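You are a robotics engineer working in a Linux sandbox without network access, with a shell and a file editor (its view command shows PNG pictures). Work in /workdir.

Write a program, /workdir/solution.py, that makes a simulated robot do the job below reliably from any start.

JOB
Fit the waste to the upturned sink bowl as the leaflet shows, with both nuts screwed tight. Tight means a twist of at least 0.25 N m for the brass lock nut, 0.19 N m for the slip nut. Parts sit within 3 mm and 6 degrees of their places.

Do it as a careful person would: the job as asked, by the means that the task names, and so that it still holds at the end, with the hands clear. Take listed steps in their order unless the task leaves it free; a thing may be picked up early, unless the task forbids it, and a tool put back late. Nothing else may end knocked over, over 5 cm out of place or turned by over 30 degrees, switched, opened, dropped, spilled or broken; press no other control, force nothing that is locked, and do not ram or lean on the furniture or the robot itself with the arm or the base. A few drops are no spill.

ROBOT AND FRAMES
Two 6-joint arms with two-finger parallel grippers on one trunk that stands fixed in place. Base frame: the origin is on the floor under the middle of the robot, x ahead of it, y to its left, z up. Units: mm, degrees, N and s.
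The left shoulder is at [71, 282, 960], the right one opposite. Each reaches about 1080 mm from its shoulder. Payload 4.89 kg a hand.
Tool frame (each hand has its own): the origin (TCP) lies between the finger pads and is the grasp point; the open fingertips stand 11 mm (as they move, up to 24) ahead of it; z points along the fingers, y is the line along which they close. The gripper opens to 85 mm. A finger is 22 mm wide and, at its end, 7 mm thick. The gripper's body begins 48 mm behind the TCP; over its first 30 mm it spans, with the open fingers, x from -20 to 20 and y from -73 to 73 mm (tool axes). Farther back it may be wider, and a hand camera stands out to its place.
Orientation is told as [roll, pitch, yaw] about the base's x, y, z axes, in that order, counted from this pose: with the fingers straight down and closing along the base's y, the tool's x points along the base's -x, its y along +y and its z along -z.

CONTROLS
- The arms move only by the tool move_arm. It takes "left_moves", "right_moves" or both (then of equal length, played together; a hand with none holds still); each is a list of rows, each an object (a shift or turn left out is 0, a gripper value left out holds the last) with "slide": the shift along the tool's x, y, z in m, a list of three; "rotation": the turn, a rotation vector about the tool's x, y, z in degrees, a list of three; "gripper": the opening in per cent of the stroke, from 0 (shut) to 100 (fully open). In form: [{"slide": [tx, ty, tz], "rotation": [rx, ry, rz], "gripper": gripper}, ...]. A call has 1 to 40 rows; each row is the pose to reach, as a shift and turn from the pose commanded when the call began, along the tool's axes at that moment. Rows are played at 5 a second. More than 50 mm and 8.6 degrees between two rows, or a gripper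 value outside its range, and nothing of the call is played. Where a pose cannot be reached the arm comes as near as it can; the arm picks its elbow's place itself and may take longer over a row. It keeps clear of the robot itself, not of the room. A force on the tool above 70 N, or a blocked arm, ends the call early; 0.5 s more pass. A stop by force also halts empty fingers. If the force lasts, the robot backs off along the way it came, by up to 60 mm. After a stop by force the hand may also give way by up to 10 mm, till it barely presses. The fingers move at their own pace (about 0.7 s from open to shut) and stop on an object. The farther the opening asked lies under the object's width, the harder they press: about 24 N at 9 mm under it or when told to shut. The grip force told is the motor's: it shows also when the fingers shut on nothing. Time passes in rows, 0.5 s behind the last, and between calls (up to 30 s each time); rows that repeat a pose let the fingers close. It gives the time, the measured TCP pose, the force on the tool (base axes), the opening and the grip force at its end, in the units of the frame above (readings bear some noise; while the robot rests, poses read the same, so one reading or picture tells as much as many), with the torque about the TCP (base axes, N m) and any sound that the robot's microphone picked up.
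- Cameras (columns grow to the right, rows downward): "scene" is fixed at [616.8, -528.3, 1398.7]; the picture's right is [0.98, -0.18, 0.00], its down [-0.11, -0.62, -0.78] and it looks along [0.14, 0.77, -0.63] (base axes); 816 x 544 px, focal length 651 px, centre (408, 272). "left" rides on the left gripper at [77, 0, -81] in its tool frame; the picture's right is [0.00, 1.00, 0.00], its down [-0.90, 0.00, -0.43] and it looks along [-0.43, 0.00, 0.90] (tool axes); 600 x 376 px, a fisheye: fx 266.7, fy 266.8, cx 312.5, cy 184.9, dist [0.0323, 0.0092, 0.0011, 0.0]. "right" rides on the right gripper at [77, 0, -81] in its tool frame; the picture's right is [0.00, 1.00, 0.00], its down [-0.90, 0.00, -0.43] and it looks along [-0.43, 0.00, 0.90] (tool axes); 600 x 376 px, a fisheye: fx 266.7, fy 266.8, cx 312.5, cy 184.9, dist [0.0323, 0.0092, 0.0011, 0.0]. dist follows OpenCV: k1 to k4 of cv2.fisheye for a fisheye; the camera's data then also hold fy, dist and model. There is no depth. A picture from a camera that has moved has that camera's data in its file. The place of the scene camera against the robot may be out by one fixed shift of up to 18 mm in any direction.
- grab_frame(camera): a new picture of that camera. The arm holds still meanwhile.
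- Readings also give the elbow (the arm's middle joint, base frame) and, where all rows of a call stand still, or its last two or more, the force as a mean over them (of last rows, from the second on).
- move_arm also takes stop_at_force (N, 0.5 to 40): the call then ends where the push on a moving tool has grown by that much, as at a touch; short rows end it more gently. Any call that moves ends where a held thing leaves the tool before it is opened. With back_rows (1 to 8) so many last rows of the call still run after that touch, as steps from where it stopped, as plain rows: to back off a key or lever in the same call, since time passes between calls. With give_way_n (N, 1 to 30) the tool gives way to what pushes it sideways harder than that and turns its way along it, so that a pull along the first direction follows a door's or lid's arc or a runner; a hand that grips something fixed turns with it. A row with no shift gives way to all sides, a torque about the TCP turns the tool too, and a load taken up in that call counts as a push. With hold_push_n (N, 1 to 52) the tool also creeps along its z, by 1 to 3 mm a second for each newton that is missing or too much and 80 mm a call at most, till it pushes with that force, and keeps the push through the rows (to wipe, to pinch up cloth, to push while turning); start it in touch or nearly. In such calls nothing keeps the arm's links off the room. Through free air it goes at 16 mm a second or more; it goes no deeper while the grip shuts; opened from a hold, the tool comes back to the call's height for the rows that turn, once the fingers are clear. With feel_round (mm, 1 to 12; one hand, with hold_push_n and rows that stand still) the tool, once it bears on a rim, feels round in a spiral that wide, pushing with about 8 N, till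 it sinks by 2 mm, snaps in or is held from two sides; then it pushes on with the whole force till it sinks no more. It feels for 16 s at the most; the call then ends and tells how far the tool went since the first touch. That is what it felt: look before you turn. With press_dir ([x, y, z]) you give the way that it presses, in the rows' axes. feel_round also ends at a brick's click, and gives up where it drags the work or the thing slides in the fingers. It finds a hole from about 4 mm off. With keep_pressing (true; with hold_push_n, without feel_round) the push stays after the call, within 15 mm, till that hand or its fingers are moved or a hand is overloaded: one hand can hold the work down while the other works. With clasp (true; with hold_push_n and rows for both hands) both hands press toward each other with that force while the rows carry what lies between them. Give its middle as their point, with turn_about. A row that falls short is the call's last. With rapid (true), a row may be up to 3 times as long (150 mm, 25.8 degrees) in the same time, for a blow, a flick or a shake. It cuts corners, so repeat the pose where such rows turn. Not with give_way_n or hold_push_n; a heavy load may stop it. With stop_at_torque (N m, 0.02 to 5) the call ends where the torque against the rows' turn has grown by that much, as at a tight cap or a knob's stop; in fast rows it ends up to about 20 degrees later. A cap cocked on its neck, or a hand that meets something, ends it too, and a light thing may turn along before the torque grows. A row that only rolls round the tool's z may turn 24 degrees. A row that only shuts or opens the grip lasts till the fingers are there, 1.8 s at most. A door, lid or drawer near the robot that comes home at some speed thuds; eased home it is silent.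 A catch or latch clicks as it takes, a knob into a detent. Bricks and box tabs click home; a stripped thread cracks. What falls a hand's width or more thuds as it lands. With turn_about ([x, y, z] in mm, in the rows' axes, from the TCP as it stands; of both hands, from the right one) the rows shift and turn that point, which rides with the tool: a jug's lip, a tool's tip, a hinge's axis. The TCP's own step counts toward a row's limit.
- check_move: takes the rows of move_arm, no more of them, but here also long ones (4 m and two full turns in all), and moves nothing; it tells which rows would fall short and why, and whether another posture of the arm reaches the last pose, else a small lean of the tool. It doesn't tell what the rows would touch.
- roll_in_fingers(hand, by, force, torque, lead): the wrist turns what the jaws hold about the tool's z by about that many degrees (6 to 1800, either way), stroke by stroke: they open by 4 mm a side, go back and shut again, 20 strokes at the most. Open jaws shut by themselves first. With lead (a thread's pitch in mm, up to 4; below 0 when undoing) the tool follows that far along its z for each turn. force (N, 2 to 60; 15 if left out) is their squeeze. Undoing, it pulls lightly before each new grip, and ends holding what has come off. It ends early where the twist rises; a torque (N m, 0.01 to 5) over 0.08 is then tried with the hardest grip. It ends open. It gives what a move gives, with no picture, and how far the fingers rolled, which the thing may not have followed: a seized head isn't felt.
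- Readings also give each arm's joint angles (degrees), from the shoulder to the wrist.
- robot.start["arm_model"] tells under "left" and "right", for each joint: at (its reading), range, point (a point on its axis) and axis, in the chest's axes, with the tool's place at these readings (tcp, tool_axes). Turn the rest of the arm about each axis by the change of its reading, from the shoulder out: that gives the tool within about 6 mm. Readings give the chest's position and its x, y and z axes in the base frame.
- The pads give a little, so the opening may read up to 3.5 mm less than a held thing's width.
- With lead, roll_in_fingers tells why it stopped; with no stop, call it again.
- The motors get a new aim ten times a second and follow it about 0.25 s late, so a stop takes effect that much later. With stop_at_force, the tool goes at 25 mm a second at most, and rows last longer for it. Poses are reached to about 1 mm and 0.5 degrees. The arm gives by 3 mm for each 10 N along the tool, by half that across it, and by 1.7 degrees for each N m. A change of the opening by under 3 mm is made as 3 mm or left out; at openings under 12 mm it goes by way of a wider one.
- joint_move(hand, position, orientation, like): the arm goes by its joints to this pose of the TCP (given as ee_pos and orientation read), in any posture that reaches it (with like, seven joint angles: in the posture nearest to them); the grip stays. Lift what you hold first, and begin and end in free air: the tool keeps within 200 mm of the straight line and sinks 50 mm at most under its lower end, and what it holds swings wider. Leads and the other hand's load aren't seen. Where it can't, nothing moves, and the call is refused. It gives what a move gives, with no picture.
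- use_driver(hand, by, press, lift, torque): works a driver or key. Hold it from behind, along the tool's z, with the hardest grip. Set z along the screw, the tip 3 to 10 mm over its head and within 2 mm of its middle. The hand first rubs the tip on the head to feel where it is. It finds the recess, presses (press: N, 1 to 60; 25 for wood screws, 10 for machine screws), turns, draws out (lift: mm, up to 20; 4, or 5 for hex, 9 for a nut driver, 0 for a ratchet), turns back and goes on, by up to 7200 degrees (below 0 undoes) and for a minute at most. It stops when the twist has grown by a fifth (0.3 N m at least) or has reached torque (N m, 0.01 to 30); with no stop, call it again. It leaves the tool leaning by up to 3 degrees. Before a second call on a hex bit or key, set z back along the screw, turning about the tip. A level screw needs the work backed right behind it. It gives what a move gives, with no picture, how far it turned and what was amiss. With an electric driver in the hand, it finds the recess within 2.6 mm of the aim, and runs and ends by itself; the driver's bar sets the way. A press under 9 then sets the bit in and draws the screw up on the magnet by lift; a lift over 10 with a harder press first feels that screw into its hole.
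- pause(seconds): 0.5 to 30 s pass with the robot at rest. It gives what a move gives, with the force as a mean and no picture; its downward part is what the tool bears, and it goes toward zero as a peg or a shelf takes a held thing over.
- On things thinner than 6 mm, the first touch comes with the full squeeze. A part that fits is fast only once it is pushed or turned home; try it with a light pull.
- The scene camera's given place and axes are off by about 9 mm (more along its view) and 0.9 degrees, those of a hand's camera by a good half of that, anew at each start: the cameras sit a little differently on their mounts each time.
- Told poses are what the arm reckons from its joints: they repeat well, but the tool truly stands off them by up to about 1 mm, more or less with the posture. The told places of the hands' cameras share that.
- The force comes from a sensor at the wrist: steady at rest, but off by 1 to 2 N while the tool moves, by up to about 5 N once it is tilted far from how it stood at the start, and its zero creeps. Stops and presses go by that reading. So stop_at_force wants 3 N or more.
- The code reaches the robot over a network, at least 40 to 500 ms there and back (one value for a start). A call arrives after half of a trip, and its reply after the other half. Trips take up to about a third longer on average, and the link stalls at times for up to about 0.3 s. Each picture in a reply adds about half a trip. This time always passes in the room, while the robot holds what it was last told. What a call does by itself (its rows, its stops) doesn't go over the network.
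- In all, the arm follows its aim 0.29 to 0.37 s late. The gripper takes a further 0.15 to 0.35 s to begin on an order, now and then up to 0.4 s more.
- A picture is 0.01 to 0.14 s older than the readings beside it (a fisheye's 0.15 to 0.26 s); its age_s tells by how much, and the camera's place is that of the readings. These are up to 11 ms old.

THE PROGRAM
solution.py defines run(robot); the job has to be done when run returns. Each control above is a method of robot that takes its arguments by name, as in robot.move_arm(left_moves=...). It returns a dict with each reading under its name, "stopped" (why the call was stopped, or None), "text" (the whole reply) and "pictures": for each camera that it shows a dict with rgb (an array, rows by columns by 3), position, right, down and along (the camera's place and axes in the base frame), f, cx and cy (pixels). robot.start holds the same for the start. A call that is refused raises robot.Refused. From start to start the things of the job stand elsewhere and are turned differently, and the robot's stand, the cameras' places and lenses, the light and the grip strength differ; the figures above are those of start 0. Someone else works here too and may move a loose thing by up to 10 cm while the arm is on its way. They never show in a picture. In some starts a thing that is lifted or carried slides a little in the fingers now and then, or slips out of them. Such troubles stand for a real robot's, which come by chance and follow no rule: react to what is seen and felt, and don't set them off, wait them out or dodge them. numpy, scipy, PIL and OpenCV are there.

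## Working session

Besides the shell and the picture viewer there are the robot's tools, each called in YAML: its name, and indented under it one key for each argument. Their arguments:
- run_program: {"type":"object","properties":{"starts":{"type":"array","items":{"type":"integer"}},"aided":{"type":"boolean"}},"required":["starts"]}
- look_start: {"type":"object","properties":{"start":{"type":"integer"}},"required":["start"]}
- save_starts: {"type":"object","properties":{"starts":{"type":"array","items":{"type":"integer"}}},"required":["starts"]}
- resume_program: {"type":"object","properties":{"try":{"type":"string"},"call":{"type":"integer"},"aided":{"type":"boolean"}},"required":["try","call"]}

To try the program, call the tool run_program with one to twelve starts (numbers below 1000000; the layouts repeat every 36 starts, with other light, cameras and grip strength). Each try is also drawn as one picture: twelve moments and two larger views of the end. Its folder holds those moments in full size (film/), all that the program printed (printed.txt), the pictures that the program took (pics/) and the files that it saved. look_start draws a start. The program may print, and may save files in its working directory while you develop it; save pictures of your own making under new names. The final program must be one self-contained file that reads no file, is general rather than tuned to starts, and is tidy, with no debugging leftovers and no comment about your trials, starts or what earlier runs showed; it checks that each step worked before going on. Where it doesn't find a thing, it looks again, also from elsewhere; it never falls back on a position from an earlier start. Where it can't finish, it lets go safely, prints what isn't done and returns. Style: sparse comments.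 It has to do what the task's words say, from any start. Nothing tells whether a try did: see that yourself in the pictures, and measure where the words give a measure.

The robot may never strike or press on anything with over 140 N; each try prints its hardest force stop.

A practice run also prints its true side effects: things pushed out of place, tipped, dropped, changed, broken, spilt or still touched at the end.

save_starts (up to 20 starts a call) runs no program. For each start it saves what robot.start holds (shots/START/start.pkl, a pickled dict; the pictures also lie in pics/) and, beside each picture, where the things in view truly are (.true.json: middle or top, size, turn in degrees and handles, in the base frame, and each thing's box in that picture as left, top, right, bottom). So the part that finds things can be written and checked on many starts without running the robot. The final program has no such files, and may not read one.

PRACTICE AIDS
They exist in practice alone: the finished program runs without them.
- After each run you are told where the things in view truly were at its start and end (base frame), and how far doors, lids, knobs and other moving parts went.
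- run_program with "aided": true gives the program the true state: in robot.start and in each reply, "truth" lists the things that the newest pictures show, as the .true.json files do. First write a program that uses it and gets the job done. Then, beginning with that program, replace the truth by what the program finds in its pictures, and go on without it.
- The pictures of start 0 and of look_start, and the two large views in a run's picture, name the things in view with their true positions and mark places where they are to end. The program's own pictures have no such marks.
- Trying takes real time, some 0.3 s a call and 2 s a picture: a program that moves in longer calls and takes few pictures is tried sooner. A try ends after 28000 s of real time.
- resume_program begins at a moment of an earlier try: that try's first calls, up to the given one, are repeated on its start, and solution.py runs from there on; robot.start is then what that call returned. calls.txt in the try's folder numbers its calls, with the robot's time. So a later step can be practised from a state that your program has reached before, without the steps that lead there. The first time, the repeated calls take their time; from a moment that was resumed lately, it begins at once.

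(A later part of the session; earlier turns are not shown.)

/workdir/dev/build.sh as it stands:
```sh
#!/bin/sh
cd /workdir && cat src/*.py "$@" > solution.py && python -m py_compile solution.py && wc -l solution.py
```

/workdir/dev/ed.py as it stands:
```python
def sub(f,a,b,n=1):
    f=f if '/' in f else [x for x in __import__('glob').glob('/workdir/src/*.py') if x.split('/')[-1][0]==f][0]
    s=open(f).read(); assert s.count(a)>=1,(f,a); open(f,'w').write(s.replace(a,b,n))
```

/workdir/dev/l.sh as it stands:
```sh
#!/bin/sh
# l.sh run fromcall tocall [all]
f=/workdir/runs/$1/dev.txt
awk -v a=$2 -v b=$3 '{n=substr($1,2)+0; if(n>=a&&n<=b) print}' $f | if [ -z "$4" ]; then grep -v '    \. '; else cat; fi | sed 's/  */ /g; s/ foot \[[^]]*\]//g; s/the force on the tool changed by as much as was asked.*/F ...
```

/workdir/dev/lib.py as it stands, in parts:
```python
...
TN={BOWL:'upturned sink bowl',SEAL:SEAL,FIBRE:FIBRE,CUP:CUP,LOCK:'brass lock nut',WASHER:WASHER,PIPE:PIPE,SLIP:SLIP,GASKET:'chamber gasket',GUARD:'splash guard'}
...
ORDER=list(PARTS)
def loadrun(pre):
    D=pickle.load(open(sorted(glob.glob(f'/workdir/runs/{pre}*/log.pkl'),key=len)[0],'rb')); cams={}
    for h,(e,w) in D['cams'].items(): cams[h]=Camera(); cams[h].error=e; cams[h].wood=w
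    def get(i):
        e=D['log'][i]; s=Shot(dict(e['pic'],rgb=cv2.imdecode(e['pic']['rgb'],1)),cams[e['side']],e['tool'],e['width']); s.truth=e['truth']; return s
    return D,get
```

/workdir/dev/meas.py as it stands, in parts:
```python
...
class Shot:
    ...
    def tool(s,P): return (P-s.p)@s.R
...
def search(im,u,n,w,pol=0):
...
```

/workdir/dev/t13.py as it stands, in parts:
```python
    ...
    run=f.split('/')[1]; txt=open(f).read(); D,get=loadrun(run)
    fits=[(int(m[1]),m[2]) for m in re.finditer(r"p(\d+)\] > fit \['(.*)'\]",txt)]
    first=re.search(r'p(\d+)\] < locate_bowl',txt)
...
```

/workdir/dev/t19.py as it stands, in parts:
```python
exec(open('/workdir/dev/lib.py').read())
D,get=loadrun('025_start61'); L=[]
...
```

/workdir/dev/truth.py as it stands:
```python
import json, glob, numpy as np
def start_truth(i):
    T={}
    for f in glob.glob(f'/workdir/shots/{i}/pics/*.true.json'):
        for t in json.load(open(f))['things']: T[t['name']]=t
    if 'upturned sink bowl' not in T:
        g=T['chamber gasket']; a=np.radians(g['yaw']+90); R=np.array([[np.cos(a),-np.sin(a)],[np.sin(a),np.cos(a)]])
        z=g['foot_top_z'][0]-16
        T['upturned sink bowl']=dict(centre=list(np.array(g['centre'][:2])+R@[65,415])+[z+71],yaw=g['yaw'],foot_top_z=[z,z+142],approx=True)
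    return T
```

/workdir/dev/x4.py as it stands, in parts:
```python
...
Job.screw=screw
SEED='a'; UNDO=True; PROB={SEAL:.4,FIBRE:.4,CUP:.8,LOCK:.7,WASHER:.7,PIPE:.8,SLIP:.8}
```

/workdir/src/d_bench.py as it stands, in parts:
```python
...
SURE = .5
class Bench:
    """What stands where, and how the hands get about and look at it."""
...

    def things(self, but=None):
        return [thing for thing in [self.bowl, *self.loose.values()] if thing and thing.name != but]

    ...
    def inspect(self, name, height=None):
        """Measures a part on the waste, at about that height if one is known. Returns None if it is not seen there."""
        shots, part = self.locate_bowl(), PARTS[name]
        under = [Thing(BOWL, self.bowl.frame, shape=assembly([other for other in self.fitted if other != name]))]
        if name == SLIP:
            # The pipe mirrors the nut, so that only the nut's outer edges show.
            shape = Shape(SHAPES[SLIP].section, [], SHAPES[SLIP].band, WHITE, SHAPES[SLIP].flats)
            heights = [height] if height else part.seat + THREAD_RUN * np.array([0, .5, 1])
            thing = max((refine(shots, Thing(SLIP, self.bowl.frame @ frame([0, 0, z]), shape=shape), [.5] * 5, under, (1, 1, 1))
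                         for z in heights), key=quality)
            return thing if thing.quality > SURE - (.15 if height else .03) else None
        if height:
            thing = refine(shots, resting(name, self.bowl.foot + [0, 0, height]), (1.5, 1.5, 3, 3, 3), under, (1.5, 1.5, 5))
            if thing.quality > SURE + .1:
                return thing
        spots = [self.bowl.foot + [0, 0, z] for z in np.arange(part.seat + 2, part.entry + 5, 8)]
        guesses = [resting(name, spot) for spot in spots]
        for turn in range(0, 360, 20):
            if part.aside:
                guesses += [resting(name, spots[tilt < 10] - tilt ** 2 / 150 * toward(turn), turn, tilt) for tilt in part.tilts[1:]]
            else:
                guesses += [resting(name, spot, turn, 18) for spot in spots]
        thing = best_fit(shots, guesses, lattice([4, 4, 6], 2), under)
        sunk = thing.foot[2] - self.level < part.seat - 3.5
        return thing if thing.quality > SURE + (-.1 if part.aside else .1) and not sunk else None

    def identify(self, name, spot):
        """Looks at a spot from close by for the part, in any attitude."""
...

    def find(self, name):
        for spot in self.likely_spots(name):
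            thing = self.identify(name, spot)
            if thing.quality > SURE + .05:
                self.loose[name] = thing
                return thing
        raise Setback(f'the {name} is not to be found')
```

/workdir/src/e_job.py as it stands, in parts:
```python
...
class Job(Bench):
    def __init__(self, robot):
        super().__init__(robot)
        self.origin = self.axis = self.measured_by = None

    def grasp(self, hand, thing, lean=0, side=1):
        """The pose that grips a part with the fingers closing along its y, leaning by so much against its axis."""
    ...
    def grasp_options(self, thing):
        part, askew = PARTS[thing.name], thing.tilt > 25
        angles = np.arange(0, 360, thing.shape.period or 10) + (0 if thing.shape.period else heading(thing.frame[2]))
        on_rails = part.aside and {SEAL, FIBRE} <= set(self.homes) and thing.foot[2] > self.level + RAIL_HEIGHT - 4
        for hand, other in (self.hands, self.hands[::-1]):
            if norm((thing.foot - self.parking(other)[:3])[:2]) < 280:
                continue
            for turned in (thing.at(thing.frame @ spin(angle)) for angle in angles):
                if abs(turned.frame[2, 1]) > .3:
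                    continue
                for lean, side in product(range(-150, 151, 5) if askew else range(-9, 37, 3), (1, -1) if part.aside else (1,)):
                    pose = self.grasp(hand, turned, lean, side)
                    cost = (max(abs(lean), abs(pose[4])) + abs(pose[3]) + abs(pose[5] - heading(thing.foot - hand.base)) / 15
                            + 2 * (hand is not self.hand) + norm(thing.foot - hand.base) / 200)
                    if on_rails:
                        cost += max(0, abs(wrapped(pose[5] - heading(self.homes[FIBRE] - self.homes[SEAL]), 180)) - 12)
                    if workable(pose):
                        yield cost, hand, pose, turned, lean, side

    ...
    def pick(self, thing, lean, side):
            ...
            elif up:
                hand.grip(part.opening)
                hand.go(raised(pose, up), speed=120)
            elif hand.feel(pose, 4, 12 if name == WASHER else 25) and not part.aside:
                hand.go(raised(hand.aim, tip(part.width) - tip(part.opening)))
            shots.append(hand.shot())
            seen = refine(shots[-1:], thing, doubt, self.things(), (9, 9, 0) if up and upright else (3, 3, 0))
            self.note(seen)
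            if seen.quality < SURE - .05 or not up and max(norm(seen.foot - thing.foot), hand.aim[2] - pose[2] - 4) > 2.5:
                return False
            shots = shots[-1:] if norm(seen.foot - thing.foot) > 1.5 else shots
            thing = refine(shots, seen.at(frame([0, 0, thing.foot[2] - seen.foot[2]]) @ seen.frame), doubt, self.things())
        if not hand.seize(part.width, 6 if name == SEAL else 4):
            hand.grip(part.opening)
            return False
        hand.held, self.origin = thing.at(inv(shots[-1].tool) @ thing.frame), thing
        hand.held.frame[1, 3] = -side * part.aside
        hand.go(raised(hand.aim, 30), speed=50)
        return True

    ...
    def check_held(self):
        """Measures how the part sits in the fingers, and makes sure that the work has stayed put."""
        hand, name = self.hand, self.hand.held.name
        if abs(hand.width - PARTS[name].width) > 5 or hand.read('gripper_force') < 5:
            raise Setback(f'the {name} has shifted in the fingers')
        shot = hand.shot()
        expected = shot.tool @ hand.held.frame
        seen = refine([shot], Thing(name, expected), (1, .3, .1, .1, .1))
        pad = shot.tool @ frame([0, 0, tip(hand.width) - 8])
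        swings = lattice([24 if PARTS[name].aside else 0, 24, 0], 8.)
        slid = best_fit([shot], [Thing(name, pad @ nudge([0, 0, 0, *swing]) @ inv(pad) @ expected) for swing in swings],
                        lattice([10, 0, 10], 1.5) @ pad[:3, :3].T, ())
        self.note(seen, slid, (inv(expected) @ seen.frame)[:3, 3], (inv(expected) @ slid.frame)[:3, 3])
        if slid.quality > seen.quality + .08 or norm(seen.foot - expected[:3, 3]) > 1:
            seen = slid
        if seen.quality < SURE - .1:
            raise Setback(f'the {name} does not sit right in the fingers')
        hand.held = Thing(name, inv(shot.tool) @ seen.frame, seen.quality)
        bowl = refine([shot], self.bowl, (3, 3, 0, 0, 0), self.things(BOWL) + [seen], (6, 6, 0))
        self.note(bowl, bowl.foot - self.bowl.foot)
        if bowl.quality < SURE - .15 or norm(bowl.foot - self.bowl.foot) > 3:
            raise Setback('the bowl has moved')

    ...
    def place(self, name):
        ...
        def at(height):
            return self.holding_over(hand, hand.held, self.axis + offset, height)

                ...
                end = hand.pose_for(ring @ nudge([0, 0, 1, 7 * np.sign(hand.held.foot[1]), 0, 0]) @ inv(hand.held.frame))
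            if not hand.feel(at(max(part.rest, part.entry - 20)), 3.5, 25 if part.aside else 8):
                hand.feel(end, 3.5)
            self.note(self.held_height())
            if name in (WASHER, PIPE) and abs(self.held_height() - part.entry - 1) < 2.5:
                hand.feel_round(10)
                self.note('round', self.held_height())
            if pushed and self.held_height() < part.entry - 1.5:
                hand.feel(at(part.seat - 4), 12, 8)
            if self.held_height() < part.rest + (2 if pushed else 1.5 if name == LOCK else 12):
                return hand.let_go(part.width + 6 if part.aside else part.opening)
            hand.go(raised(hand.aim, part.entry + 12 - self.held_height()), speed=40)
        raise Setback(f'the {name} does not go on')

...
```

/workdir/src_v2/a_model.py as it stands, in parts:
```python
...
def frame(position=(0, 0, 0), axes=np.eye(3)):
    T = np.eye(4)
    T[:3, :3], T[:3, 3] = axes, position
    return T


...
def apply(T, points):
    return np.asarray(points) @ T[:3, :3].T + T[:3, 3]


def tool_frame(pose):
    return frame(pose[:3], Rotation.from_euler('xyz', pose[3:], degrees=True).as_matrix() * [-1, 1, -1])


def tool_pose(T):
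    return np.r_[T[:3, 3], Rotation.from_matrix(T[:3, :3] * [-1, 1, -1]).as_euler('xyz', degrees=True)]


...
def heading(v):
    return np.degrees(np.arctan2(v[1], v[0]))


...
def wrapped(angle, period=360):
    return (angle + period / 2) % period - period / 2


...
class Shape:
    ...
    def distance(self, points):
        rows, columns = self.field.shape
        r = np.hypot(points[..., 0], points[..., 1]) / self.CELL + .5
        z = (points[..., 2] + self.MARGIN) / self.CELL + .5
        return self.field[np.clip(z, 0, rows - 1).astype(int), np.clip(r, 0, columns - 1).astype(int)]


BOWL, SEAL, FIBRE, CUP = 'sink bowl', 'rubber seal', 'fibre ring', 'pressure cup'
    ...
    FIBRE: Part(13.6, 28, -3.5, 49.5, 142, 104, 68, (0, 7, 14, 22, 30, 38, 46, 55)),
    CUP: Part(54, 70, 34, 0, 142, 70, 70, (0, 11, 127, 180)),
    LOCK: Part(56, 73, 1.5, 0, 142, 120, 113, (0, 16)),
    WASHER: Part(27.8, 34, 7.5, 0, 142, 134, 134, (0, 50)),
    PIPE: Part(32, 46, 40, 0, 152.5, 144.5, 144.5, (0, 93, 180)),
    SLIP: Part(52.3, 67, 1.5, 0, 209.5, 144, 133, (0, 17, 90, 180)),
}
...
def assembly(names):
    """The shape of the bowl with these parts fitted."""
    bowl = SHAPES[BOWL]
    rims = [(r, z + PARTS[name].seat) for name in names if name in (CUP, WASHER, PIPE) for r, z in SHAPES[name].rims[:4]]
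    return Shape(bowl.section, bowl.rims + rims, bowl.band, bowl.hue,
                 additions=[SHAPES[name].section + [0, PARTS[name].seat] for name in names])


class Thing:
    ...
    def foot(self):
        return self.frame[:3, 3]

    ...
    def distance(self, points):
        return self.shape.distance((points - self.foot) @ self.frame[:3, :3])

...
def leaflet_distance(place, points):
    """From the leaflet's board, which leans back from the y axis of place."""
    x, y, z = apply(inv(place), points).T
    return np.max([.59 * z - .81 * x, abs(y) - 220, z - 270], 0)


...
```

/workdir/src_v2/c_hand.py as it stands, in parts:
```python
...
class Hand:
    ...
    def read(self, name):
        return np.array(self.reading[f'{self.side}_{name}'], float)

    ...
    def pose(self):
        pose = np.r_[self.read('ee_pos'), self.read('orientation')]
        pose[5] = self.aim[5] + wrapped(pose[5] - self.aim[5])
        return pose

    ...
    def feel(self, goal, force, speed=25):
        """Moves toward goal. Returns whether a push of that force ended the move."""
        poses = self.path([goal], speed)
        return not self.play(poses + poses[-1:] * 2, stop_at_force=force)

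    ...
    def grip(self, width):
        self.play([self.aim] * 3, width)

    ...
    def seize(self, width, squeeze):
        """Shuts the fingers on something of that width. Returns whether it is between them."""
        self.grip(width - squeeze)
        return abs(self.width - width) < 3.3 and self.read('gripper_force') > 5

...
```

```bash
cd /workdir && python - <<'E'
import re,glob,numpy as np
n=0
for f in sorted(glob.glob('runs/02[1-7]*/dev.txt')):
    for l in open(f):
        m=re.search(r'note (\w+ \w+) q([\d.]+) .*?tilt ([\d.]+) \| err \[([^\]]*)\] true z \d+ tilt (\d+).*?; \w+ \w+ q([\d.]+) .*?tilt ([\d.]+) \| err \[([^\]]*)\].*; \[([^\]]*)\] \[([^\]]*)\]',l)
        if m:
            n+=1; v=lambda s:np.array([float(x) for x in s.split()])
            if float(m[6])>float(m[2])+.08 or np.linalg.norm(v(m[9]))>1 or np.linalg.norm(v(m[4]))>2.2:
                print(f.split('/')[1][:],m[1][:5],'seen',m[2],v(m[4]),m[3],'slid',m[6],v(m[8]),m[7],'truetilt',m[5],'d',v(m[9]).round(1),v(m[10]).round(1))
print(n)
E
```

```text
022_start2 fibre seen 0.74 [ 1.   0.7 -1. ] 0.3 slid 0.82 [0.6 0.9 0.1] 2.5 truetilt 3 d [ 0.8  0.9 -0.1] [0.3 0.9 1. ]
022_start2 tail  seen 0.37 [-1.5  2.   5.7] 0.1 slid 0.68 [-0.3  1.   0.4] 0.6 truetilt 0 d [-1.3  0.  -0. ] [ 0.6 -0.2 -5.2]
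022_start21 rubbe seen 0.87 [-0.3 -1.1 -0.6] 0.3 slid 0.87 [-0.3 -1.  -0.7] 0.4 truetilt 0 d [ 1.   0.6 -0.1] [ 1.   0.7 -0.2]
022_start21 fibre seen 0.72 [-0.6 -0.4 -0.8] 0.0 slid 0.72 [-0.8 -0.4 -0.5] 0.0 truetilt 0 d [ 1.3 -0.5  0.1] [ 1.2 -0.8  0.4]
023_start11 rubbe seen 0.32 [0.8 1.1 5.9] 0.1 slid 0.84 [0.5 0.2 0.7] 6.1 truetilt 6 d [-1.5  0.1 -0. ] [-1.5 -1.  -5.3]
023_start11 fibre seen 0.80 [0.7 0.5 0.7] 0.2 slid 0.80 [0.6 0.5 0.8] 0.5 truetilt 0 d [0.9 0.7 0. ] [0.9 0.7 0.2]
023_start11 flang seen 0.86 [-1.5 -0.9  1.5] 0.3 slid 0.85 [-1.6 -0.9  1.5] 0.4 truetilt 0 d [ 0.  0. -0.] [-0.   0.2  0. ]
023_start11 flang seen 0.86 [-1.9 -0.5  1.3] 0.3 slid 0.87 [-2.  -0.4  1.3] 0.5 truetilt 0 d [-0. -0.  0.] [0.  0.2 0.1]
023_start11 flang seen 0.87 [-1.5 -0.9  1.5] 0.1 slid 0.87 [-1.6 -0.9  1.6] 0.4 truetilt 1 d [ 0. -0.  0.] [-0.1  0.1  0.1]
023_start11 flang seen 0.85 [-1.4 -1.3  1.9] 0.1 slid 0.86 [-1.4 -1.3  1.9] 0.4 truetilt 1 d [ 0. -0. -0.] [-0.   0.1  0. ]
023_start11 tail  seen 0.44 [-0.6 -0.3  4.1] 0.1 slid 0.79 [0.2 0.1 0.4] 0.1 truetilt 0 d [-0.8  0.1  0. ] [ 0.1 -0.  -3.7]
023_start33 fibre seen 0.84 [-0.2 -1.3 -1.1] 0.3 slid 0.82 [-0.3 -1.3 -0.9] 0.5 truetilt 0 d [1.3 0.6 0. ] [1.2 0.6 0.2]
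023_start33 flang seen 0.84 [-1.5 -0.3  1.6] 0.2 slid 0.84 [-2.  -0.1  2.1] 0.6 truetilt 0 d [ 0.  -0.1  0. ] [-0.6 -0.1  0.5]
023_start43 fibre seen 0.76 [1.3 0.3 1.1] 0.1 slid 0.76 [1.2 0.4 1.2] 0.1 truetilt 0 d [1.3 0.5 0.1] [1.3 0.6 0.2]
023_start44 flang seen 0.81 [-1.8 -0.1  2.7] 0.1 slid 0.82 [-2.2 -0.2  3.3] 0.2 truetilt 0 d [-0.  0.  0.] [-0.4  0.   0.6]
023_start44 flang seen 0.81 [-1.8 -0.2  3.1] 0.1 slid 0.82 [-1.6 -0.1  3. ] 0.5 truetilt 1 d [-0. -0.  0.] [ 0.3  0.  -0.2]
023_start44 flang seen 0.81 [-2.5 -1.   2.8] 0.1 slid 0.81 [-2.7 -1.   3.2] 0.1 truetilt 1 d [ 0. -0.  0.] [-0.2  0.   0.4]
023_start44 flang seen 0.76 [-2.1  0.2  2.6] 0.1 slid 0.80 [-2.4  0.2  3.3] 1.2 truetilt 2 d [-0.1 -0.   0. ] [-0.2  0.1  0.8]
023_start44 flang seen 0.74 [-2.6 -0.3  2.7] 0.0 slid 0.82 [-2.7 -0.3  3.4] 1.5 truetilt 2 d [-0.1 -0.   0. ] [0.  0.1 0.7]
023_start44 flang seen 0.83 [-1.  -2.   4.1] 0.3 slid 0.83 [-1.  -1.7  3.8] 0.7 truetilt 1 d [-0.  0.  0.] [ 0.3  0.1 -0.3]
023_start44 flang seen 0.84 [-0.7 -2.6  4.3] 0.3 slid 0.81 [-0.4 -1.8  3. ] 0.8 truetilt 1 d [ 0.  0. -0.] [ 1.   0.1 -1.3]
023_start45 rubbe seen 0.15 [ 2.   1.7 15.4] 0.2 slid 0.35 [-0.2  2.8 13.5] 12.0 truetilt 16 d [-0.1 -0.1  0. ] [-2.2 -0.1 -1.9]
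023_start45 rubbe seen 0.88 [ 0.3 -0.4 -0.3] 0.2 slid 0.88 [ 0.3 -0.5 -0.3] 0.3 truetilt 0 d [ 1.   0.5 -0. ] [ 1.1  0.5 -0.1]
023_start46 flang seen 0.79 [-1.6  0.9  1.6] 0.4 slid 0.82 [-2.4  0.8  2.7] 0.9 truetilt 0 d [-0.2 -0.   0. ] [-1.   0.   1.1]
023_start48 flang seen 0.72 [-1.   0.1  0. ] 0.1 slid 0.81 [-2.5 -0.3  2.5] 0.3 truetilt 1 d [-0.1 -0.   0. ] [-1.6 -0.   2.5]
023_start48 flang seen 0.82 [-2.2 -0.6  2.6] 0.3 slid 0.81 [-2.  -0.6  2.3] 0.6 truetilt 1 d [ 0. -0.  0.] [ 0.2 -0.1 -0.2]
023_start48 flang seen 0.81 [-2.2 -0.3  2.9] 0.3 slid 0.81 [-2.1 -0.3  2.7] 0.4 truetilt 1 d [0. 0. 0.] [ 0.1  0.  -0.1]
023_start48 flang seen 0.78 [-1.8 -0.9  2.5] 0.3 slid 0.77 [-1.3 -0.8  1.8] 0.4 truetilt 1 d [-0.  0. -0.] [ 0.4 -0.1 -0.8]
023_start48 flang seen 0.82 [-2.2 -0.4  2.7] 0.4 slid 0.81 [-2.1 -0.4  2.6] 0.7 truetilt 1 d [ 0. -0.  0.] [ 0.2 -0.1 -0. ]
023_start48 flang seen 0.83 [-1.9 -1.   2.9] 0.4 slid 0.82 [-1.4 -0.9  2.5] 1.2 truetilt 1 d [-0.1  0.   0. ] [ 0.5 -0.  -0.4]
023_start48 flang seen 0.77 [-0.3  0.2  0. ] 0.6 slid 0.86 [-1.4 -0.   1.8] 0.5 truetilt 1 d [-0.1  0.2  0. ] [-1.2  0.2  1.8]
023_start48 flang seen 0.77 [-1.8 -0.7  2. ] 0.6 slid 0.78 [-2.  -0.8  2.3] 0.8 truetilt 1 d [ 0. -0.  0.] [-0.1 -0.1  0.3]
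023_start48 flang seen 0.78 [-2.1 -0.8  1.9] 0.6 slid 0.79 [-2.2 -0.9  2.2] 0.9 truetilt 1 d [0. 0. 0.] [-0.1 -0.1  0.3]
023_start48 flang seen 0.81 [-2.3 -0.6  1.8] 0.6 slid 0.82 [-2.5 -0.7  2.2] 0.9 truetilt 1 d [-0. -0.  0.] [-0.2 -0.1  0.4]
023_start48 flang seen 0.79 [-1.7 -0.4  1.8] 0.2 slid 0.83 [-1.7 -0.4  1.9] 0.9 truetilt 1 d [-0.  -0.1  0. ] [ 0.1 -0.2  0.2]
023_start48 flang seen 0.80 [-2.3 -0.9  2.2] 0.2 slid 0.81 [-2.6 -1.   2.9] 0.8 truetilt 1 d [-0.  0.  0.] [-0.3 -0.   0.7]
023_start48 flang seen 0.83 [-1.5 -0.2  1.6] 0.2 slid 0.82 [-1.6 -0.3  2. ] 0.8 truetilt 1 d [0.1 0.  0. ] [-0.  -0.   0.4]
023_start48 flang seen 0.68 [-2.1 -0.7  1.9] 0.3 slid 0.82 [-1.9 -0.8  2.5] 2.3 truetilt 2 d [-0.3  0.1  0. ] [ 0.2 -0.1  0.6]
023_start48 flang seen 0.80 [-1.4 -0.7  2. ] 0.6 slid 0.81 [-1.3 -0.7  1.9] 1.1 truetilt 1 d [-0. -0.  0.] [ 0.2 -0.1 -0. ]
023_start48 flang seen 0.80 [-1.9 -0.2  1.8] 0.7 slid 0.81 [-1.8 -0.3  1.8] 1.5 truetilt 2 d [-0.   0.1  0. ] [ 0.2 -0.   0.1]
023_start48 flang seen 0.81 [-2.3 -0.3  1.5] 0.7 slid 0.82 [-2.3 -0.4  1.8] 1.6 truetilt 2 d [-0.1 -0.   0. ] [ 0.  -0.1  0.4]
023_start48 flang seen 0.77 [-1.7 -0.2  1.8] 0.7 slid 0.81 [-1.3 -0.2  1.5] 1.8 truetilt 2 d [0.1 0.  0. ] [ 0.6 -0.1 -0.2]
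023_start48 flang seen 0.79 [-2.1 -1.1  2.6] 0.8 slid 0.80 [-1.7 -1.1  2.4] 2.1 truetilt 2 d [-0.1  0.   0. ] [ 0.5 -0.2 -0.2]
023_start48 flang seen 0.80 [-2.  -0.4  1.9] 0.8 slid 0.81 [-1.5 -0.4  1.4] 1.8 truetilt 2 d [ 0.1 -0.   0. ] [ 0.7 -0.1 -0.5]
023_start48 flang seen 0.59 [-2.8 -1.1  2.1] 0.5 slid 0.83 [-3.5 -1.5  4.3] 2.8 truetilt 3 d [-0.4  0.2  0. ] [-0.8 -0.1  2.2]
023_start48 flang seen 0.78 [-2.2 -0.   2. ] 0.1 slid 0.82 [-2.4 -0.2  2.5] 0.6 truetilt 1 d [0. 0. 0.] [-0.1 -0.1  0.4]
023_start48 flang seen 0.77 [-2.4  0.   2.1] 0.2 slid 0.80 [-2.4 -0.1  2.3] 0.9 truetilt 1 d [-0.1  0.   0. ] [ 0.  -0.1  0.3]
023_start48 flang seen 0.78 [-1.8  0.   2.1] 0.2 slid 0.80 [-1.9 -0.1  2.4] 0.9 truetilt 1 d [ 0. -0.  0.] [ 0.  -0.2  0.3]
023_start48 flang seen 0.77 [-1.5 -0.5  1.9] 0.2 slid 0.79 [-1.6 -0.6  2.3] 1.1 truetilt 1 d [-0.  0.  0.] [-0.1 -0.1  0.5]
023_start48 flang seen 0.79 [-2.3 -0.6  1.5] 0.3 slid 0.83 [-2.4 -0.8  2. ] 1.3 truetilt 1 d [-0. -0.  0.] [-0.  -0.3  0.5]
023_start48 flang seen 0.80 [-2.  -0.2  2.2] 0.3 slid 0.82 [-1.9 -0.3  2.4] 1.2 truetilt 1 d [ 0.  -0.1  0. ] [ 0.2 -0.2  0.2]
023_start48 flang seen 0.80 [-2.3 -0.5  1.9] 0.1 slid 0.83 [-2.5 -0.7  2.5] 0.9 truetilt 1 d [-0.1  0.1  0. ] [-0.1 -0.1  0.6]
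023_start48 flang seen 0.79 [-1.7  0.   1.5] 0.2 slid 0.79 [-1.1  0.1  0.7] 0.4 truetilt 0 d [-0. -0.  0.] [ 0.6 -0.2 -0.7]
023_start48 flang seen 0.79 [-2.4 -0.3  2.2] 0.2 slid 0.78 [-1.3 -0.1  1. ] 1.3 truetilt 1 d [-0.1  0.   0. ] [ 1.2 -0.1 -1.1]
023_start48 flang seen 0.81 [-1.9 -0.1  2. ] 0.2 slid 0.84 [-2.1 -0.2  2.8] 1.2 truetilt 1 d [-0.  0.  0.] [-0.1 -0.1  0.8]
023_start48 flang seen 0.75 [-1.9 -0.6  1.9] 0.2 slid 0.76 [-2.2 -0.7  2.3] 0.4 truetilt 0 d [ 0.1  0.1 -0. ] [-0.2  0.2  0.4]
023_start48 flang seen 0.75 [-1.3 -0.6  2. ] 0.2 slid 0.75 [-0.7 -0.5  1.1] 0.2 truetilt 0 d [-0. -0. -0.] [ 0.6 -0.1 -0.9]
024_start33 slip  seen 0.53 [ 3.  -1.7 -4.8] 0.4 slid 0.90 [ 0.2 -0.7 -0.3] 0.1 truetilt 0 d [ 2.3 -0.  -0. ] [-0.6  0.   4.5]
024_start48 flang seen 0.72 [-0.6 -0.9  0.3] 0.3 slid 0.81 [-1.3 -0.8  1.8] 1.4 truetilt 2 d [-0.6 -0.1 -0. ] [-1.2  0.3  1.4]
025_start11 rubbe seen 0.82 [0.4 0.6 1. ] 0.2 slid 0.82 [0.4 0.5 1. ] 0.3 truetilt 0 d [-0.7 -0.9 -0. ] [-0.7 -1.  -0.1]
025_start11 flang seen 0.55 [ 0.2 -0.2  1. ] 0.3 slid 0.79 [ 0.2 -0.3 -0.1] 0.4 truetilt 0 d [-0.5 -0.   0. ] [-0.6 -0.1 -1.1]
025_start45 rubbe seen 0.88 [ 0.2 -0.  -0.5] 0.1 slid 0.87 [-0.  -0.2 -0.4] 0.7 truetilt 0 d [ 0.7  1.  -0.1] [0.5 0.8 0. ]
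025_start45 fibre seen 0.78 [ 1.2 -0.3 -0.8] 0.2 slid 0.84 [ 0.7 -0.3 -0.7] 1.1 truetilt 1 d [ 0.8  1.3 -0.2] [ 0.4  1.1 -0. ]
025_start52 rubbe seen 0.81 [ 0.3  0.2 -0.6] 0.2 slid 0.82 [ 0.2  0.2 -0.5] 0.6 truetilt 0 d [ 1.6  0.8 -0. ] [1.5 0.8 0.1]
025_start56 rubbe seen 0.84 [ 0.4 -0.  -0.5] 0.2 slid 0.88 [ 0.4  0.2 -0. ] 0.4 truetilt 1 d [1.4 0.4 0.1] [1.4 0.6 0.6]
025_start56 fibre seen 0.82 [0.5 0.3 0.4] 0.3 slid 0.81 [0.4 0.2 0.5] 0.5 truetilt 0 d [ 1.   0.8 -0. ] [1.  0.7 0. ]
025_start61 rubbe seen 0.76 [ 0.8 -1.5 -2.9] 0.2 slid 0.93 [ 0.6 -0.5 -0.9] 1.0 truetilt 1 d [ 0.6 -0.3  0.1] [0.3 0.7 2.1]
025_start61 fibre seen 0.72 [0.2 0.3 0. ] 0.1 slid 0.74 [-0.5  0.1  1.5] 0.9 truetilt 0 d [-1.2 -0.7  0. ] [-1.5 -1.4  1.5]
025_start67 fibre seen 0.85 [ 0.8  1.7 -0.1] 0.2 slid 0.85 [0.7 1.3 0.2] 0.2 truetilt 0 d [ 1.5 -0.2  0.2] [ 1.2 -0.6  0.4]
027_start10 fibre seen 0.85 [-0.6 -0.2 -0.7] 0.6 slid 0.85 [-0.6 -0.3 -0.5] 0.5 truetilt 1 d [-0.8 -0.8  0. ] [-0.8 -0.9  0.1]
027_start12 rubbe seen 0.83 [ 1.4 -0.8 -2.5] 0.1 slid 0.82 [ 1.3 -0.8 -2.4] 0.3 truetilt 0 d [ 0.2  0.7 -0. ] [0.1 0.7 0. ]
027_start12 rubbe seen 0.83 [ 0.5 -0.8 -1.3] 0.1 slid 0.85 [ 0.8 -0.9 -1.4] 0.4 truetilt 1 d [ 1.3  1.  -0.1] [ 1.6  0.9 -0.2]
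027_start14 rubbe seen 0.87 [ 0.1 -0.1 -0.8] 0.1 slid 0.87 [ 0.1 -0.1 -0.8] 0.3 truetilt 0 d [ 1.2  0.6 -0. ] [ 1.2  0.6 -0. ]
027_start16 fibre seen 0.69 [-0.7 -1.2 -2. ] 0.1 slid 0.84 [-0.3 -0.2 -0.7] 0.2 truetilt 0 d [ 1.1 -0.1  0.1] [0.9 0.9 1.4]
027_start5 rubbe seen 0.91 [-0.1 -0.6 -0.4] 0.0 slid 0.91 [-0.1 -0.6 -0.3] 0.3 truetilt 0 d [ 1.3  0.5 -0. ] [1.3 0.5 0. ]
027_start5 fibre seen 0.84 [ 0.8  0.  -0.5] 0.3 slid 0.84 [ 0.8 -0.  -0.6] 0.5 truetilt 0 d [ 1.3  0.6 -0. ] [ 1.3  0.6 -0. ]
027_start7 fibre seen 0.78 [ 0.3 -0.5 -0.6] 0.2 slid 0.76 [ 0.1 -0.3 -0.3] 0.3 truetilt 0 d [1.6 0.5 0.1] [1.4 0.7 0.4]
027_start8 flang seen 0.83 [-0.1  0.5  0.4] 0.3 slid 0.85 [-0.2  0.6  0.7] 1.1 truetilt 1 d [-1.  -0.1  0. ] [-0.9  0.1  0.3]
027_start9 fibre seen 0.83 [-0.  -0.5 -0.1] 0.1 slid 0.84 [-0.1 -0.4  0. ] 0.2 truetilt 0 d [0.9 0.6 0. ] [0.9 0.7 0.1]
027_start9 flang seen 0.75 [-0.4  0.1  0.5] 0.2 slid 0.85 [-1.6  0.3  2.4] 0.5 truetilt 180 d [-0.8 -0.1  0. ] [-2.   0.1  1.9]
027_start9 flang seen 0.87 [-1.5  0.6  2.5] 0.1 slid 0.86 [-2.1  0.6  3.4] 0.7 truetilt 180 d [-0.1  0.   0. ] [-0.9  0.   0.9]
027_start9 flang seen 0.90 [-1.2 -0.1  3.1] 0.1 slid 0.90 [-1.7 -0.1  3.8] 0.6 truetilt 180 d [ 0.  -0.1  0. ] [-0.5 -0.   0.7]
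027_start9 flang seen 0.90 [-1.5 -0.   3.5] 0.1 slid 0.90 [-1.9 -0.   4. ] 0.6 truetilt 180 d [-0.   0.1  0. ] [-0.5  0.1  0.6]
027_start9 flang seen 0.81 [-0.9 -0.1  2.6] 0.1 slid 0.82 [-1.1 -0.1  3. ] 0.4 truetilt 180 d [-0. -0.  0.] [-0.3 -0.   0.4]
027_start9 flang seen 0.81 [-0.5 -0.8  2.5] 0.1 slid 0.79 [-1.5 -1.4  4.3] 0.8 truetilt 180 d [ 0. -0.  0.] [-1.2  0.1  1.8]
027_start9 flang seen 0.80 [-1.1 -0.1  3.5] 0.2 slid 0.79 [-2.1 -0.   5. ] 0.8 truetilt 180 d [-0.  0.  0.] [-1.1  0.1  1.5]
027_start9 flang seen 0.81 [-1.7  0.3  2.8] 0.1 slid 0.81 [-2.2  0.3  3.5] 0.6 truetilt 180 d [-0. -0.  0.] [-0.6  0.   0.8]
266
```

```bash
cd /workdir && python - <<'E'
exec(open('dev/ed.py').read())
sub('a','(0, 11, 127, 180)','(0, 11, 22, 33, 43, 52, 61)')
sub('a','142, 120, 113, (0, 16))','142, 120, 113, (0, 16, 35, 52, 65, 77, 90))')
sub('a','(0, 50))','(0, 25, 50, 75))')
sub('a','(0, 93, 180)','(0, 30, 55, 75, 93, 110, 130, 155, 180)')
sub('a','(0, 17, 90, 180)','(0, 17, 50, 70, 90, 110, 130, 163, 180)')
sub('a','''    return np.r_[T[:3, 3], Rotation.from_matrix(T[:3, :3] * [-1, 1, -1]).as_euler('xyz', degrees=True)]
''','''    x, y, z = (T[:3, :3] * [-1, 1, -1]).T
    return np.r_[T[:3, 3], heading([z[2], y[2]]), heading([norm(x[:2]), -x[2]]), heading(x)]
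''')
sub('e','seen.quality + .08','seen.quality + .12')
sub('e','hand.feel(at(part.seat - 4), 12, 8)','hand.feel(at(part.seat - 5), 12, 8)')
sub('e','(2 if pushed else','(4 if pushed else')
E
cat > dev/t20.py <<'E'
exec(open('/workdir/dev/lib.py').read())
import re,time
# replays every identify() of the runs offline
for pre in sys.argv[1:]:
  for d in sorted(glob.glob(f'/workdir/runs/{pre}')):
    D,get=loadrun(d.split('/')[-1]); fitted=[]; n=0
    for l in open(d+'/dev.txt'):
        m=re.search(r"> fit \['(.*)'\]",l)
        if m: fitted=ORDER[:ORDER.index(m[1])]; n=0
        m=re.search(r'< locate_bowl .*?foot \[([^\]]*)\]',l)
        if m: bf=[float(x) for x in m[1].split()]
        m=re.search(r' p(\d+)\] < identify (\w+ \w+) q([\d.]+)',l)
        if m and n<6:
            n+=1; p=int(m[1]); name=m[2]; shots=[get(p-2),get(p-1)]
            b=Bench.__new__(Bench); b.bowl=Thing(BOWL,frame(bf),shape=assembly(fitted)); b.loose={}
            b.use=lambda h:None; b.two_views=lambda *a:shots; b.nearest=lambda s:None
            class H: base=np.zeros(3)
            b.hand=H
            s=shots[0]; spot=s.told[:3,3]+250*(s.tool[:3,:3]@[-np.sin(np.radians(24)),0,np.cos(np.radians(24))])
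            t0=time.time(); t=b.identify(name,spot); u=shots[1].truth[TN[name]]
            print(d[-11:],name,'was',m[3],f'q{t.quality:.2f} tilt {t.tilt:.0f}/{u["tilt"]} err',(t.middle-u['centre']).round(1),'spot',(spot-u['centre']).round(0),f'{time.time()-t0:.0f}s')
E
python - <<'E'
exec(open('/workdir/dev/lib.py').read())
for _ in range(3):
    p=np.r_[np.random.randn(3),np.random.uniform(-80,80,2),np.random.uniform(-180,180)]; print(abs(tool_pose(tool_frame(p))-p).max())
E
python dev/t20.py 027_start5 027_start7 027_start10 027_start16
```

```text
1.4210854715202004e-14
3.552713678800501e-15
7.105427357601002e-15
/027_start5 pressure cup was 0.92 q0.92 tilt 0/0 err [ 0.4 -0.4  0.6] spot [ 0. -1. -0.] 6s
/027_start5 pressure cup was 0.93 q0.93 tilt 0/0 err [ 0.9 -0.7  0.7] spot [ 1. -1. -0.] 6s
/027_start5 lock nut was 0.60 q0.91 tilt 65/65 err [ 1.  -0.   0.4] spot [  1.   0. -16.] 6s
/027_start5 lock nut was 0.53 q0.88 tilt 65/65 err [1.3 0.1 0.3] spot [  4.  -7. -16.] 5s
/027_start5 lock nut was 0.05 q0.08 tilt 63/65 err [146.6 277.7   3.3] spot [170. 279. -15.] 5s
/027_start5 lock nut was 0.54 q0.89 tilt 65/65 err [1.  0.2 0.5] spot [  2.   0. -16.] 6s
/027_start5 lock nut was 0.03 q0.25 tilt 75/65 err [ 33.4 -13.4  -9.3] spot [ 51. -36. -16.] 5s
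/027_start5 lock nut was 0.60 q0.88 tilt 65/65 err [1.1 0.1 0.9] spot [  2.   0. -16.] 5s
/027_start7 pressure cup was 0.69 q0.87 tilt 55/55 err [0.1 0.4 0.6] spot [ 5. 12. 21.] 7s
/027_start7 pressure cup was 0.69 q0.86 tilt 55/55 err [0.2 0.5 0.5] spot [ 4. 12. 21.] 7s
/027_start7 pressure cup was 0.69 q0.89 tilt 55/55 err [0.4 0.6 0.6] spot [ 5. 12. 21.] 7s
/027_start7 pressure cup was 0.68 q0.87 tilt 55/55 err [0.3 0.6 0.5] spot [ 4. 13. 21.] 7s
/027_start7 pressure cup was 0.65 q0.85 tilt 55/55 err [0.1 0.3 0.9] spot [ 11.  13. -45.] 6s
027_start10 pressure cup was 0.85 q0.85 tilt 0/0 err [-0.7  0.5  0.2] spot [ 1.  1. -1.] 5s
027_start10 pressure cup was 0.49 q0.81 tilt 49/49 err [-0.7  0.5 -0.2] spot [  9.   9. -43.] 7s
027_start10 pressure cup was 0.40 q0.55 tilt 30/49 err [-15.7  97.2   5.4] spot [-41.  93.  21.] 5s
027_start10 pressure cup was 0.56 q0.80 tilt 49/49 err [-0.6  0.5 -0.3] spot [  8.   2. -43.] 7s
027_start10 pressure cup was 0.48 q0.79 tilt 49/49 err [-0.7  0.5 -0.4] spot [  9.   8. -44.] 7s
027_start10 pressure cup was 0.43 q0.56 tilt 48/49 err [-26.3 101.6   5. ] spot [-39.  93.  20.] 5s
027_start16 pressure cup was 0.49 q0.79 tilt 51/50 err [-0.2  1.1  0.6] spot [  0.   9. -43.] 7s
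027_start16 pressure cup was 0.64 q0.51 tilt 35/50 err [-117.7   -9.9    5.2] spot [-91. -26.  21.] 4s
027_start16 pressure cup was 0.42 q0.80 tilt 50/50 err [-0.1  1.   0.3] spot [ -0.   7. -43.] 7s
027_start16 pressure cup was 0.55 q0.50 tilt 42/50 err [-115.   -11.8    0.3] spot [-91. -27.  21.] 4s
027_start16 pressure cup was 0.59 q0.79 tilt 51/50 err [-0.2  0.9  0.6] spot [  1.   8. -43.] 7s
027_start16 pressure cup was 0.44 q0.79 tilt 50/50 err [-0.   1.   0.2] spot [  1.   8. -43.] 7s
```

```bash
cd /workdir && grep -hE '< find (fibre|rubber)' runs/02[0-6]*/dev.txt | cut -c1-130; grep -hA22 '< find fibre' runs/025_start45/dev.txt | grep -E '< pick' ; W=160 dev/l.sh 027_start14 87 95 all
```

```text
[236 476s p84] < find fibre ring q0.93 foot [537.58 176.24 743.13] tilt 11.0 | err [ 35.7 -35.9  -3.9] true z 747 tilt 0 yaw -42 1
[278 565s p98] < find rubber seal q0.88 foot [537.3   81.03 763.85] tilt 36.7 | err [130.1 -22.9  16.5] true z 747 tilt 0 yaw -42 
[304 626s p115] < find rubber seal q0.83 foot [855.94  79.02 746.53] tilt 4.5 | err [-0.1 -1.1 -0.5] true z 743 tilt 4 yaw -92 11s
[326 685s p123] < find rubber seal q0.83 foot [855.13  79.17 746.29] tilt 4.3 | err [ 0.1 -1.  -0.7] true z 743 tilt 4 yaw -92 11s
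[348 743s p131] < find rubber seal q0.83 foot [854.51  79.99 746.84] tilt 4.4 | err [-0.5 -1.2 -0.2] true z 743 tilt 4 yaw -91 11s
[370 801s p139] < find rubber seal q0.83 foot [853.18  79.86 746.54] tilt 4.7 | err [ 0.2 -1.3 -0.5] true z 743 tilt 4 yaw -91 11s
[409 868s p166] < find fibre ring q0.93 foot [826.6   81.28 765.72] tilt 38.3 | err [-0.2 -0.1  1.5] true z 729 tilt 38 yaw -106 1
[450 961s p180] < find rubber seal q0.90 foot [720.99 182.12 747.41] tilt 0.8 | err [0.  0.1 1.4] true z 746 tilt 0 yaw -95 11s
[290 638s p106] < find fibre ring q0.94 foot [907.97 257.71 759.04] tilt 11.8 | err [-0.   0.5  0. ] true z 747 tilt 11 yaw -97 11
[332 723s p120] < find rubber seal q0.84 foot [779.19 304.85 761.59] tilt 0.3 | err [ 0.2 -0.2 -0.4] true z 762 tilt 0 yaw -92 11s
[45 122s p20] < find rubber seal q0.87 foot [840.16 157.69 756.43] tilt 0.3 | err [ 0.2 -0.3 -0.6] true z 757 tilt 0 yaw -100 11s
[59 148s p25] < find rubber seal q0.86 foot [663.04 311.25 757.69] tilt 13.6 | err [-0.1 -0.2  0.6] true z 743 tilt 13 yaw -94 11s
[126 330s p39] < find fibre ring q0.95 foot [801.83 312.8  760.75] tilt 0.3 | err [ 0.8 -0.2 -0.3] true z 761 tilt 0 yaw -104 11s
[96 262s p28] < find fibre ring q0.94 foot [810.46 300.54 760.57] tilt 0.0 | err [ 0.5 -0.5 -0.4] true z 761 tilt 0 yaw -94 11s
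[127 327s p40] < find fibre ring q0.96 foot [801.49 261.5  756.71] tilt 13.2 | err [ 0.5 -0.7 -0.3] true z 744 tilt 13 yaw -97 11s
[109 292s p33] < pick True
[140 358s p45] < pick True
[87 238s p28] < identify fibre ring q0.96 tilt 23.0 | err [0.4 0.9 0.1] true z 737 tilt 23 yaw -85 8s
[87 238s p28] < find fibre ring q0.96 tilt 23.0 | err [0.4 0.9 0.1] true z 737 tilt 23 yaw -85 10s
[87 238s p28] < choose_grasp left pose [810. 415. 765. -18. 9. 42.] lean 6 stop None 0.2s
[88 249s p28] . l 9 [827.4, 231.6, 951.1] [0.3, -17.9, 21.3] F [0.58, 0.1, -0.27] T [-0.08, 0.06, -0.02] w 85.2 g 0.1 
[90 253s p29] . l 13 [827.5, 230.0, 950.8] [-0.2, -18.0, -48.6] F [0.19, 0.08, 0.77] T [0.0, 0.03, 0.02] w 85.2 g 0.1 
[91 253s p30] < locate_bowl sink bowl q0.95 tilt 0.0 | err [0.3 1.3 0.3] true z 737 tilt 0 yaw -82
[91 253s p30] > pick ['fibre ring']
[92 258s p30] . l 20 [810.7, 415.2, 872.0] [-17.6, 8.8, 42.2] F [0.28, -0.05, 1.0] T [0.07, 0.05, 0.03] w 85.2 g 0.1 
[93 258s p31] note fibre ring q0.93 tilt 23.0 | err [ 0.8 0.9 -0.8] true z 737 tilt 23 yaw -85;
[94 261s p31] . l 3 [810.7, 415.2, 872.1] [-17.6, 8.8, 42.2] F [0.19, 0.06, 1.32] T [0.1, 0.05, 0.03] w 27.9 g 0.1 
[95 263s p31] . l 5 [811.2, 415.7, 823.8] [-17.6, 8.8, 42.2] F [0.29, 0.13, 1.3] T [0.11, 0.06, 0.01] w 27.9 g 0.1 
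```

```bash
cd /workdir && python - <<'E'
exec(open('dev/ed.py').read())
sub('d','''        sunk = thing.foot[2] - self.level < part.seat - 3.5
        return thing if thing.quality > SURE + (-.1 if part.aside else .1) and not sunk else None
''','''        return thing if self.credible(thing, SURE + (-.1 if part.aside else .1)) else None
''')
sub('d','''    def things(self, but=None):''','''    def credible(self, thing, least):
        return thing.quality > least and self.bowl.distance(thing.skin).min() > -4

    def things(self, but=None):''')
sub('d','''            thing = self.identify(name, spot)
            if thing.quality > SURE + .05:
                self.loose[name] = thing
                return thing
''','''            if self.approachable(spot):
                thing = self.identify(name, spot)
                if self.credible(thing, SURE + .05):
                    self.loose[name] = thing
                    return thing
''')
sub('d','''    def find(self, name):''','''    def approachable(self, spot):
        """Whether a hand over the spot is clear of the robot, the leaflet and the wall behind it."""
        return (spot[0] > 330 and apply(inv(self.leaflet), spot)[0] < 130
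                and leaflet_distance(self.leaflet, spot + [0, 0, 150]) > 70)

    def find(self, name):''')
sub('e','''        self.origin = self.axis = self.measured_by = None
''','''        self.origin = self.axis = self.measured_by = None
        self.failed_grasps = []
''')
sub('e','abs(turned.frame[2, 1]) > .3','abs(turned.frame[2, 1]) > .4')
sub('e','''                    if on_rails:
''','''                    cost += sum(max(0, 50 - norm((pose - failed)[:5]) - abs(wrapped(pose[5] - failed[5], 180)))
                                for failed in self.failed_grasps)
                    if on_rails:
''')
sub('e','''            if seen.quality < SURE - .05 or not up and max(norm(seen.foot - thing.foot), hand.aim[2] - pose[2] - 4) > 2.5:
                return False
''','''            if seen.quality < SURE - .05 or not up and norm(seen.foot - thing.foot) > 2.5:
                return False
''')
sub('e','''        if not hand.seize(part.width, 6 if name == SEAL else 4):
            hand.grip(part.opening)
''','''        if hand.aim[2] > pose[2] + 6.5 or not hand.seize(part.width, 6 if name == SEAL else 4):
            self.failed_grasps.append(pose)
            hand.grip(part.opening)
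''')
sub('dev/x4.py',"SEED='a'; UNDO=True; PROB={SEAL:.4,FIBRE:.4,","SEED='a'; UNDO=False; PROB={SEAL:.4,FIBRE:.4,")
E
dev/build.sh dev/hook.py dev/x4.py
```

```text
1439 solution.py
```

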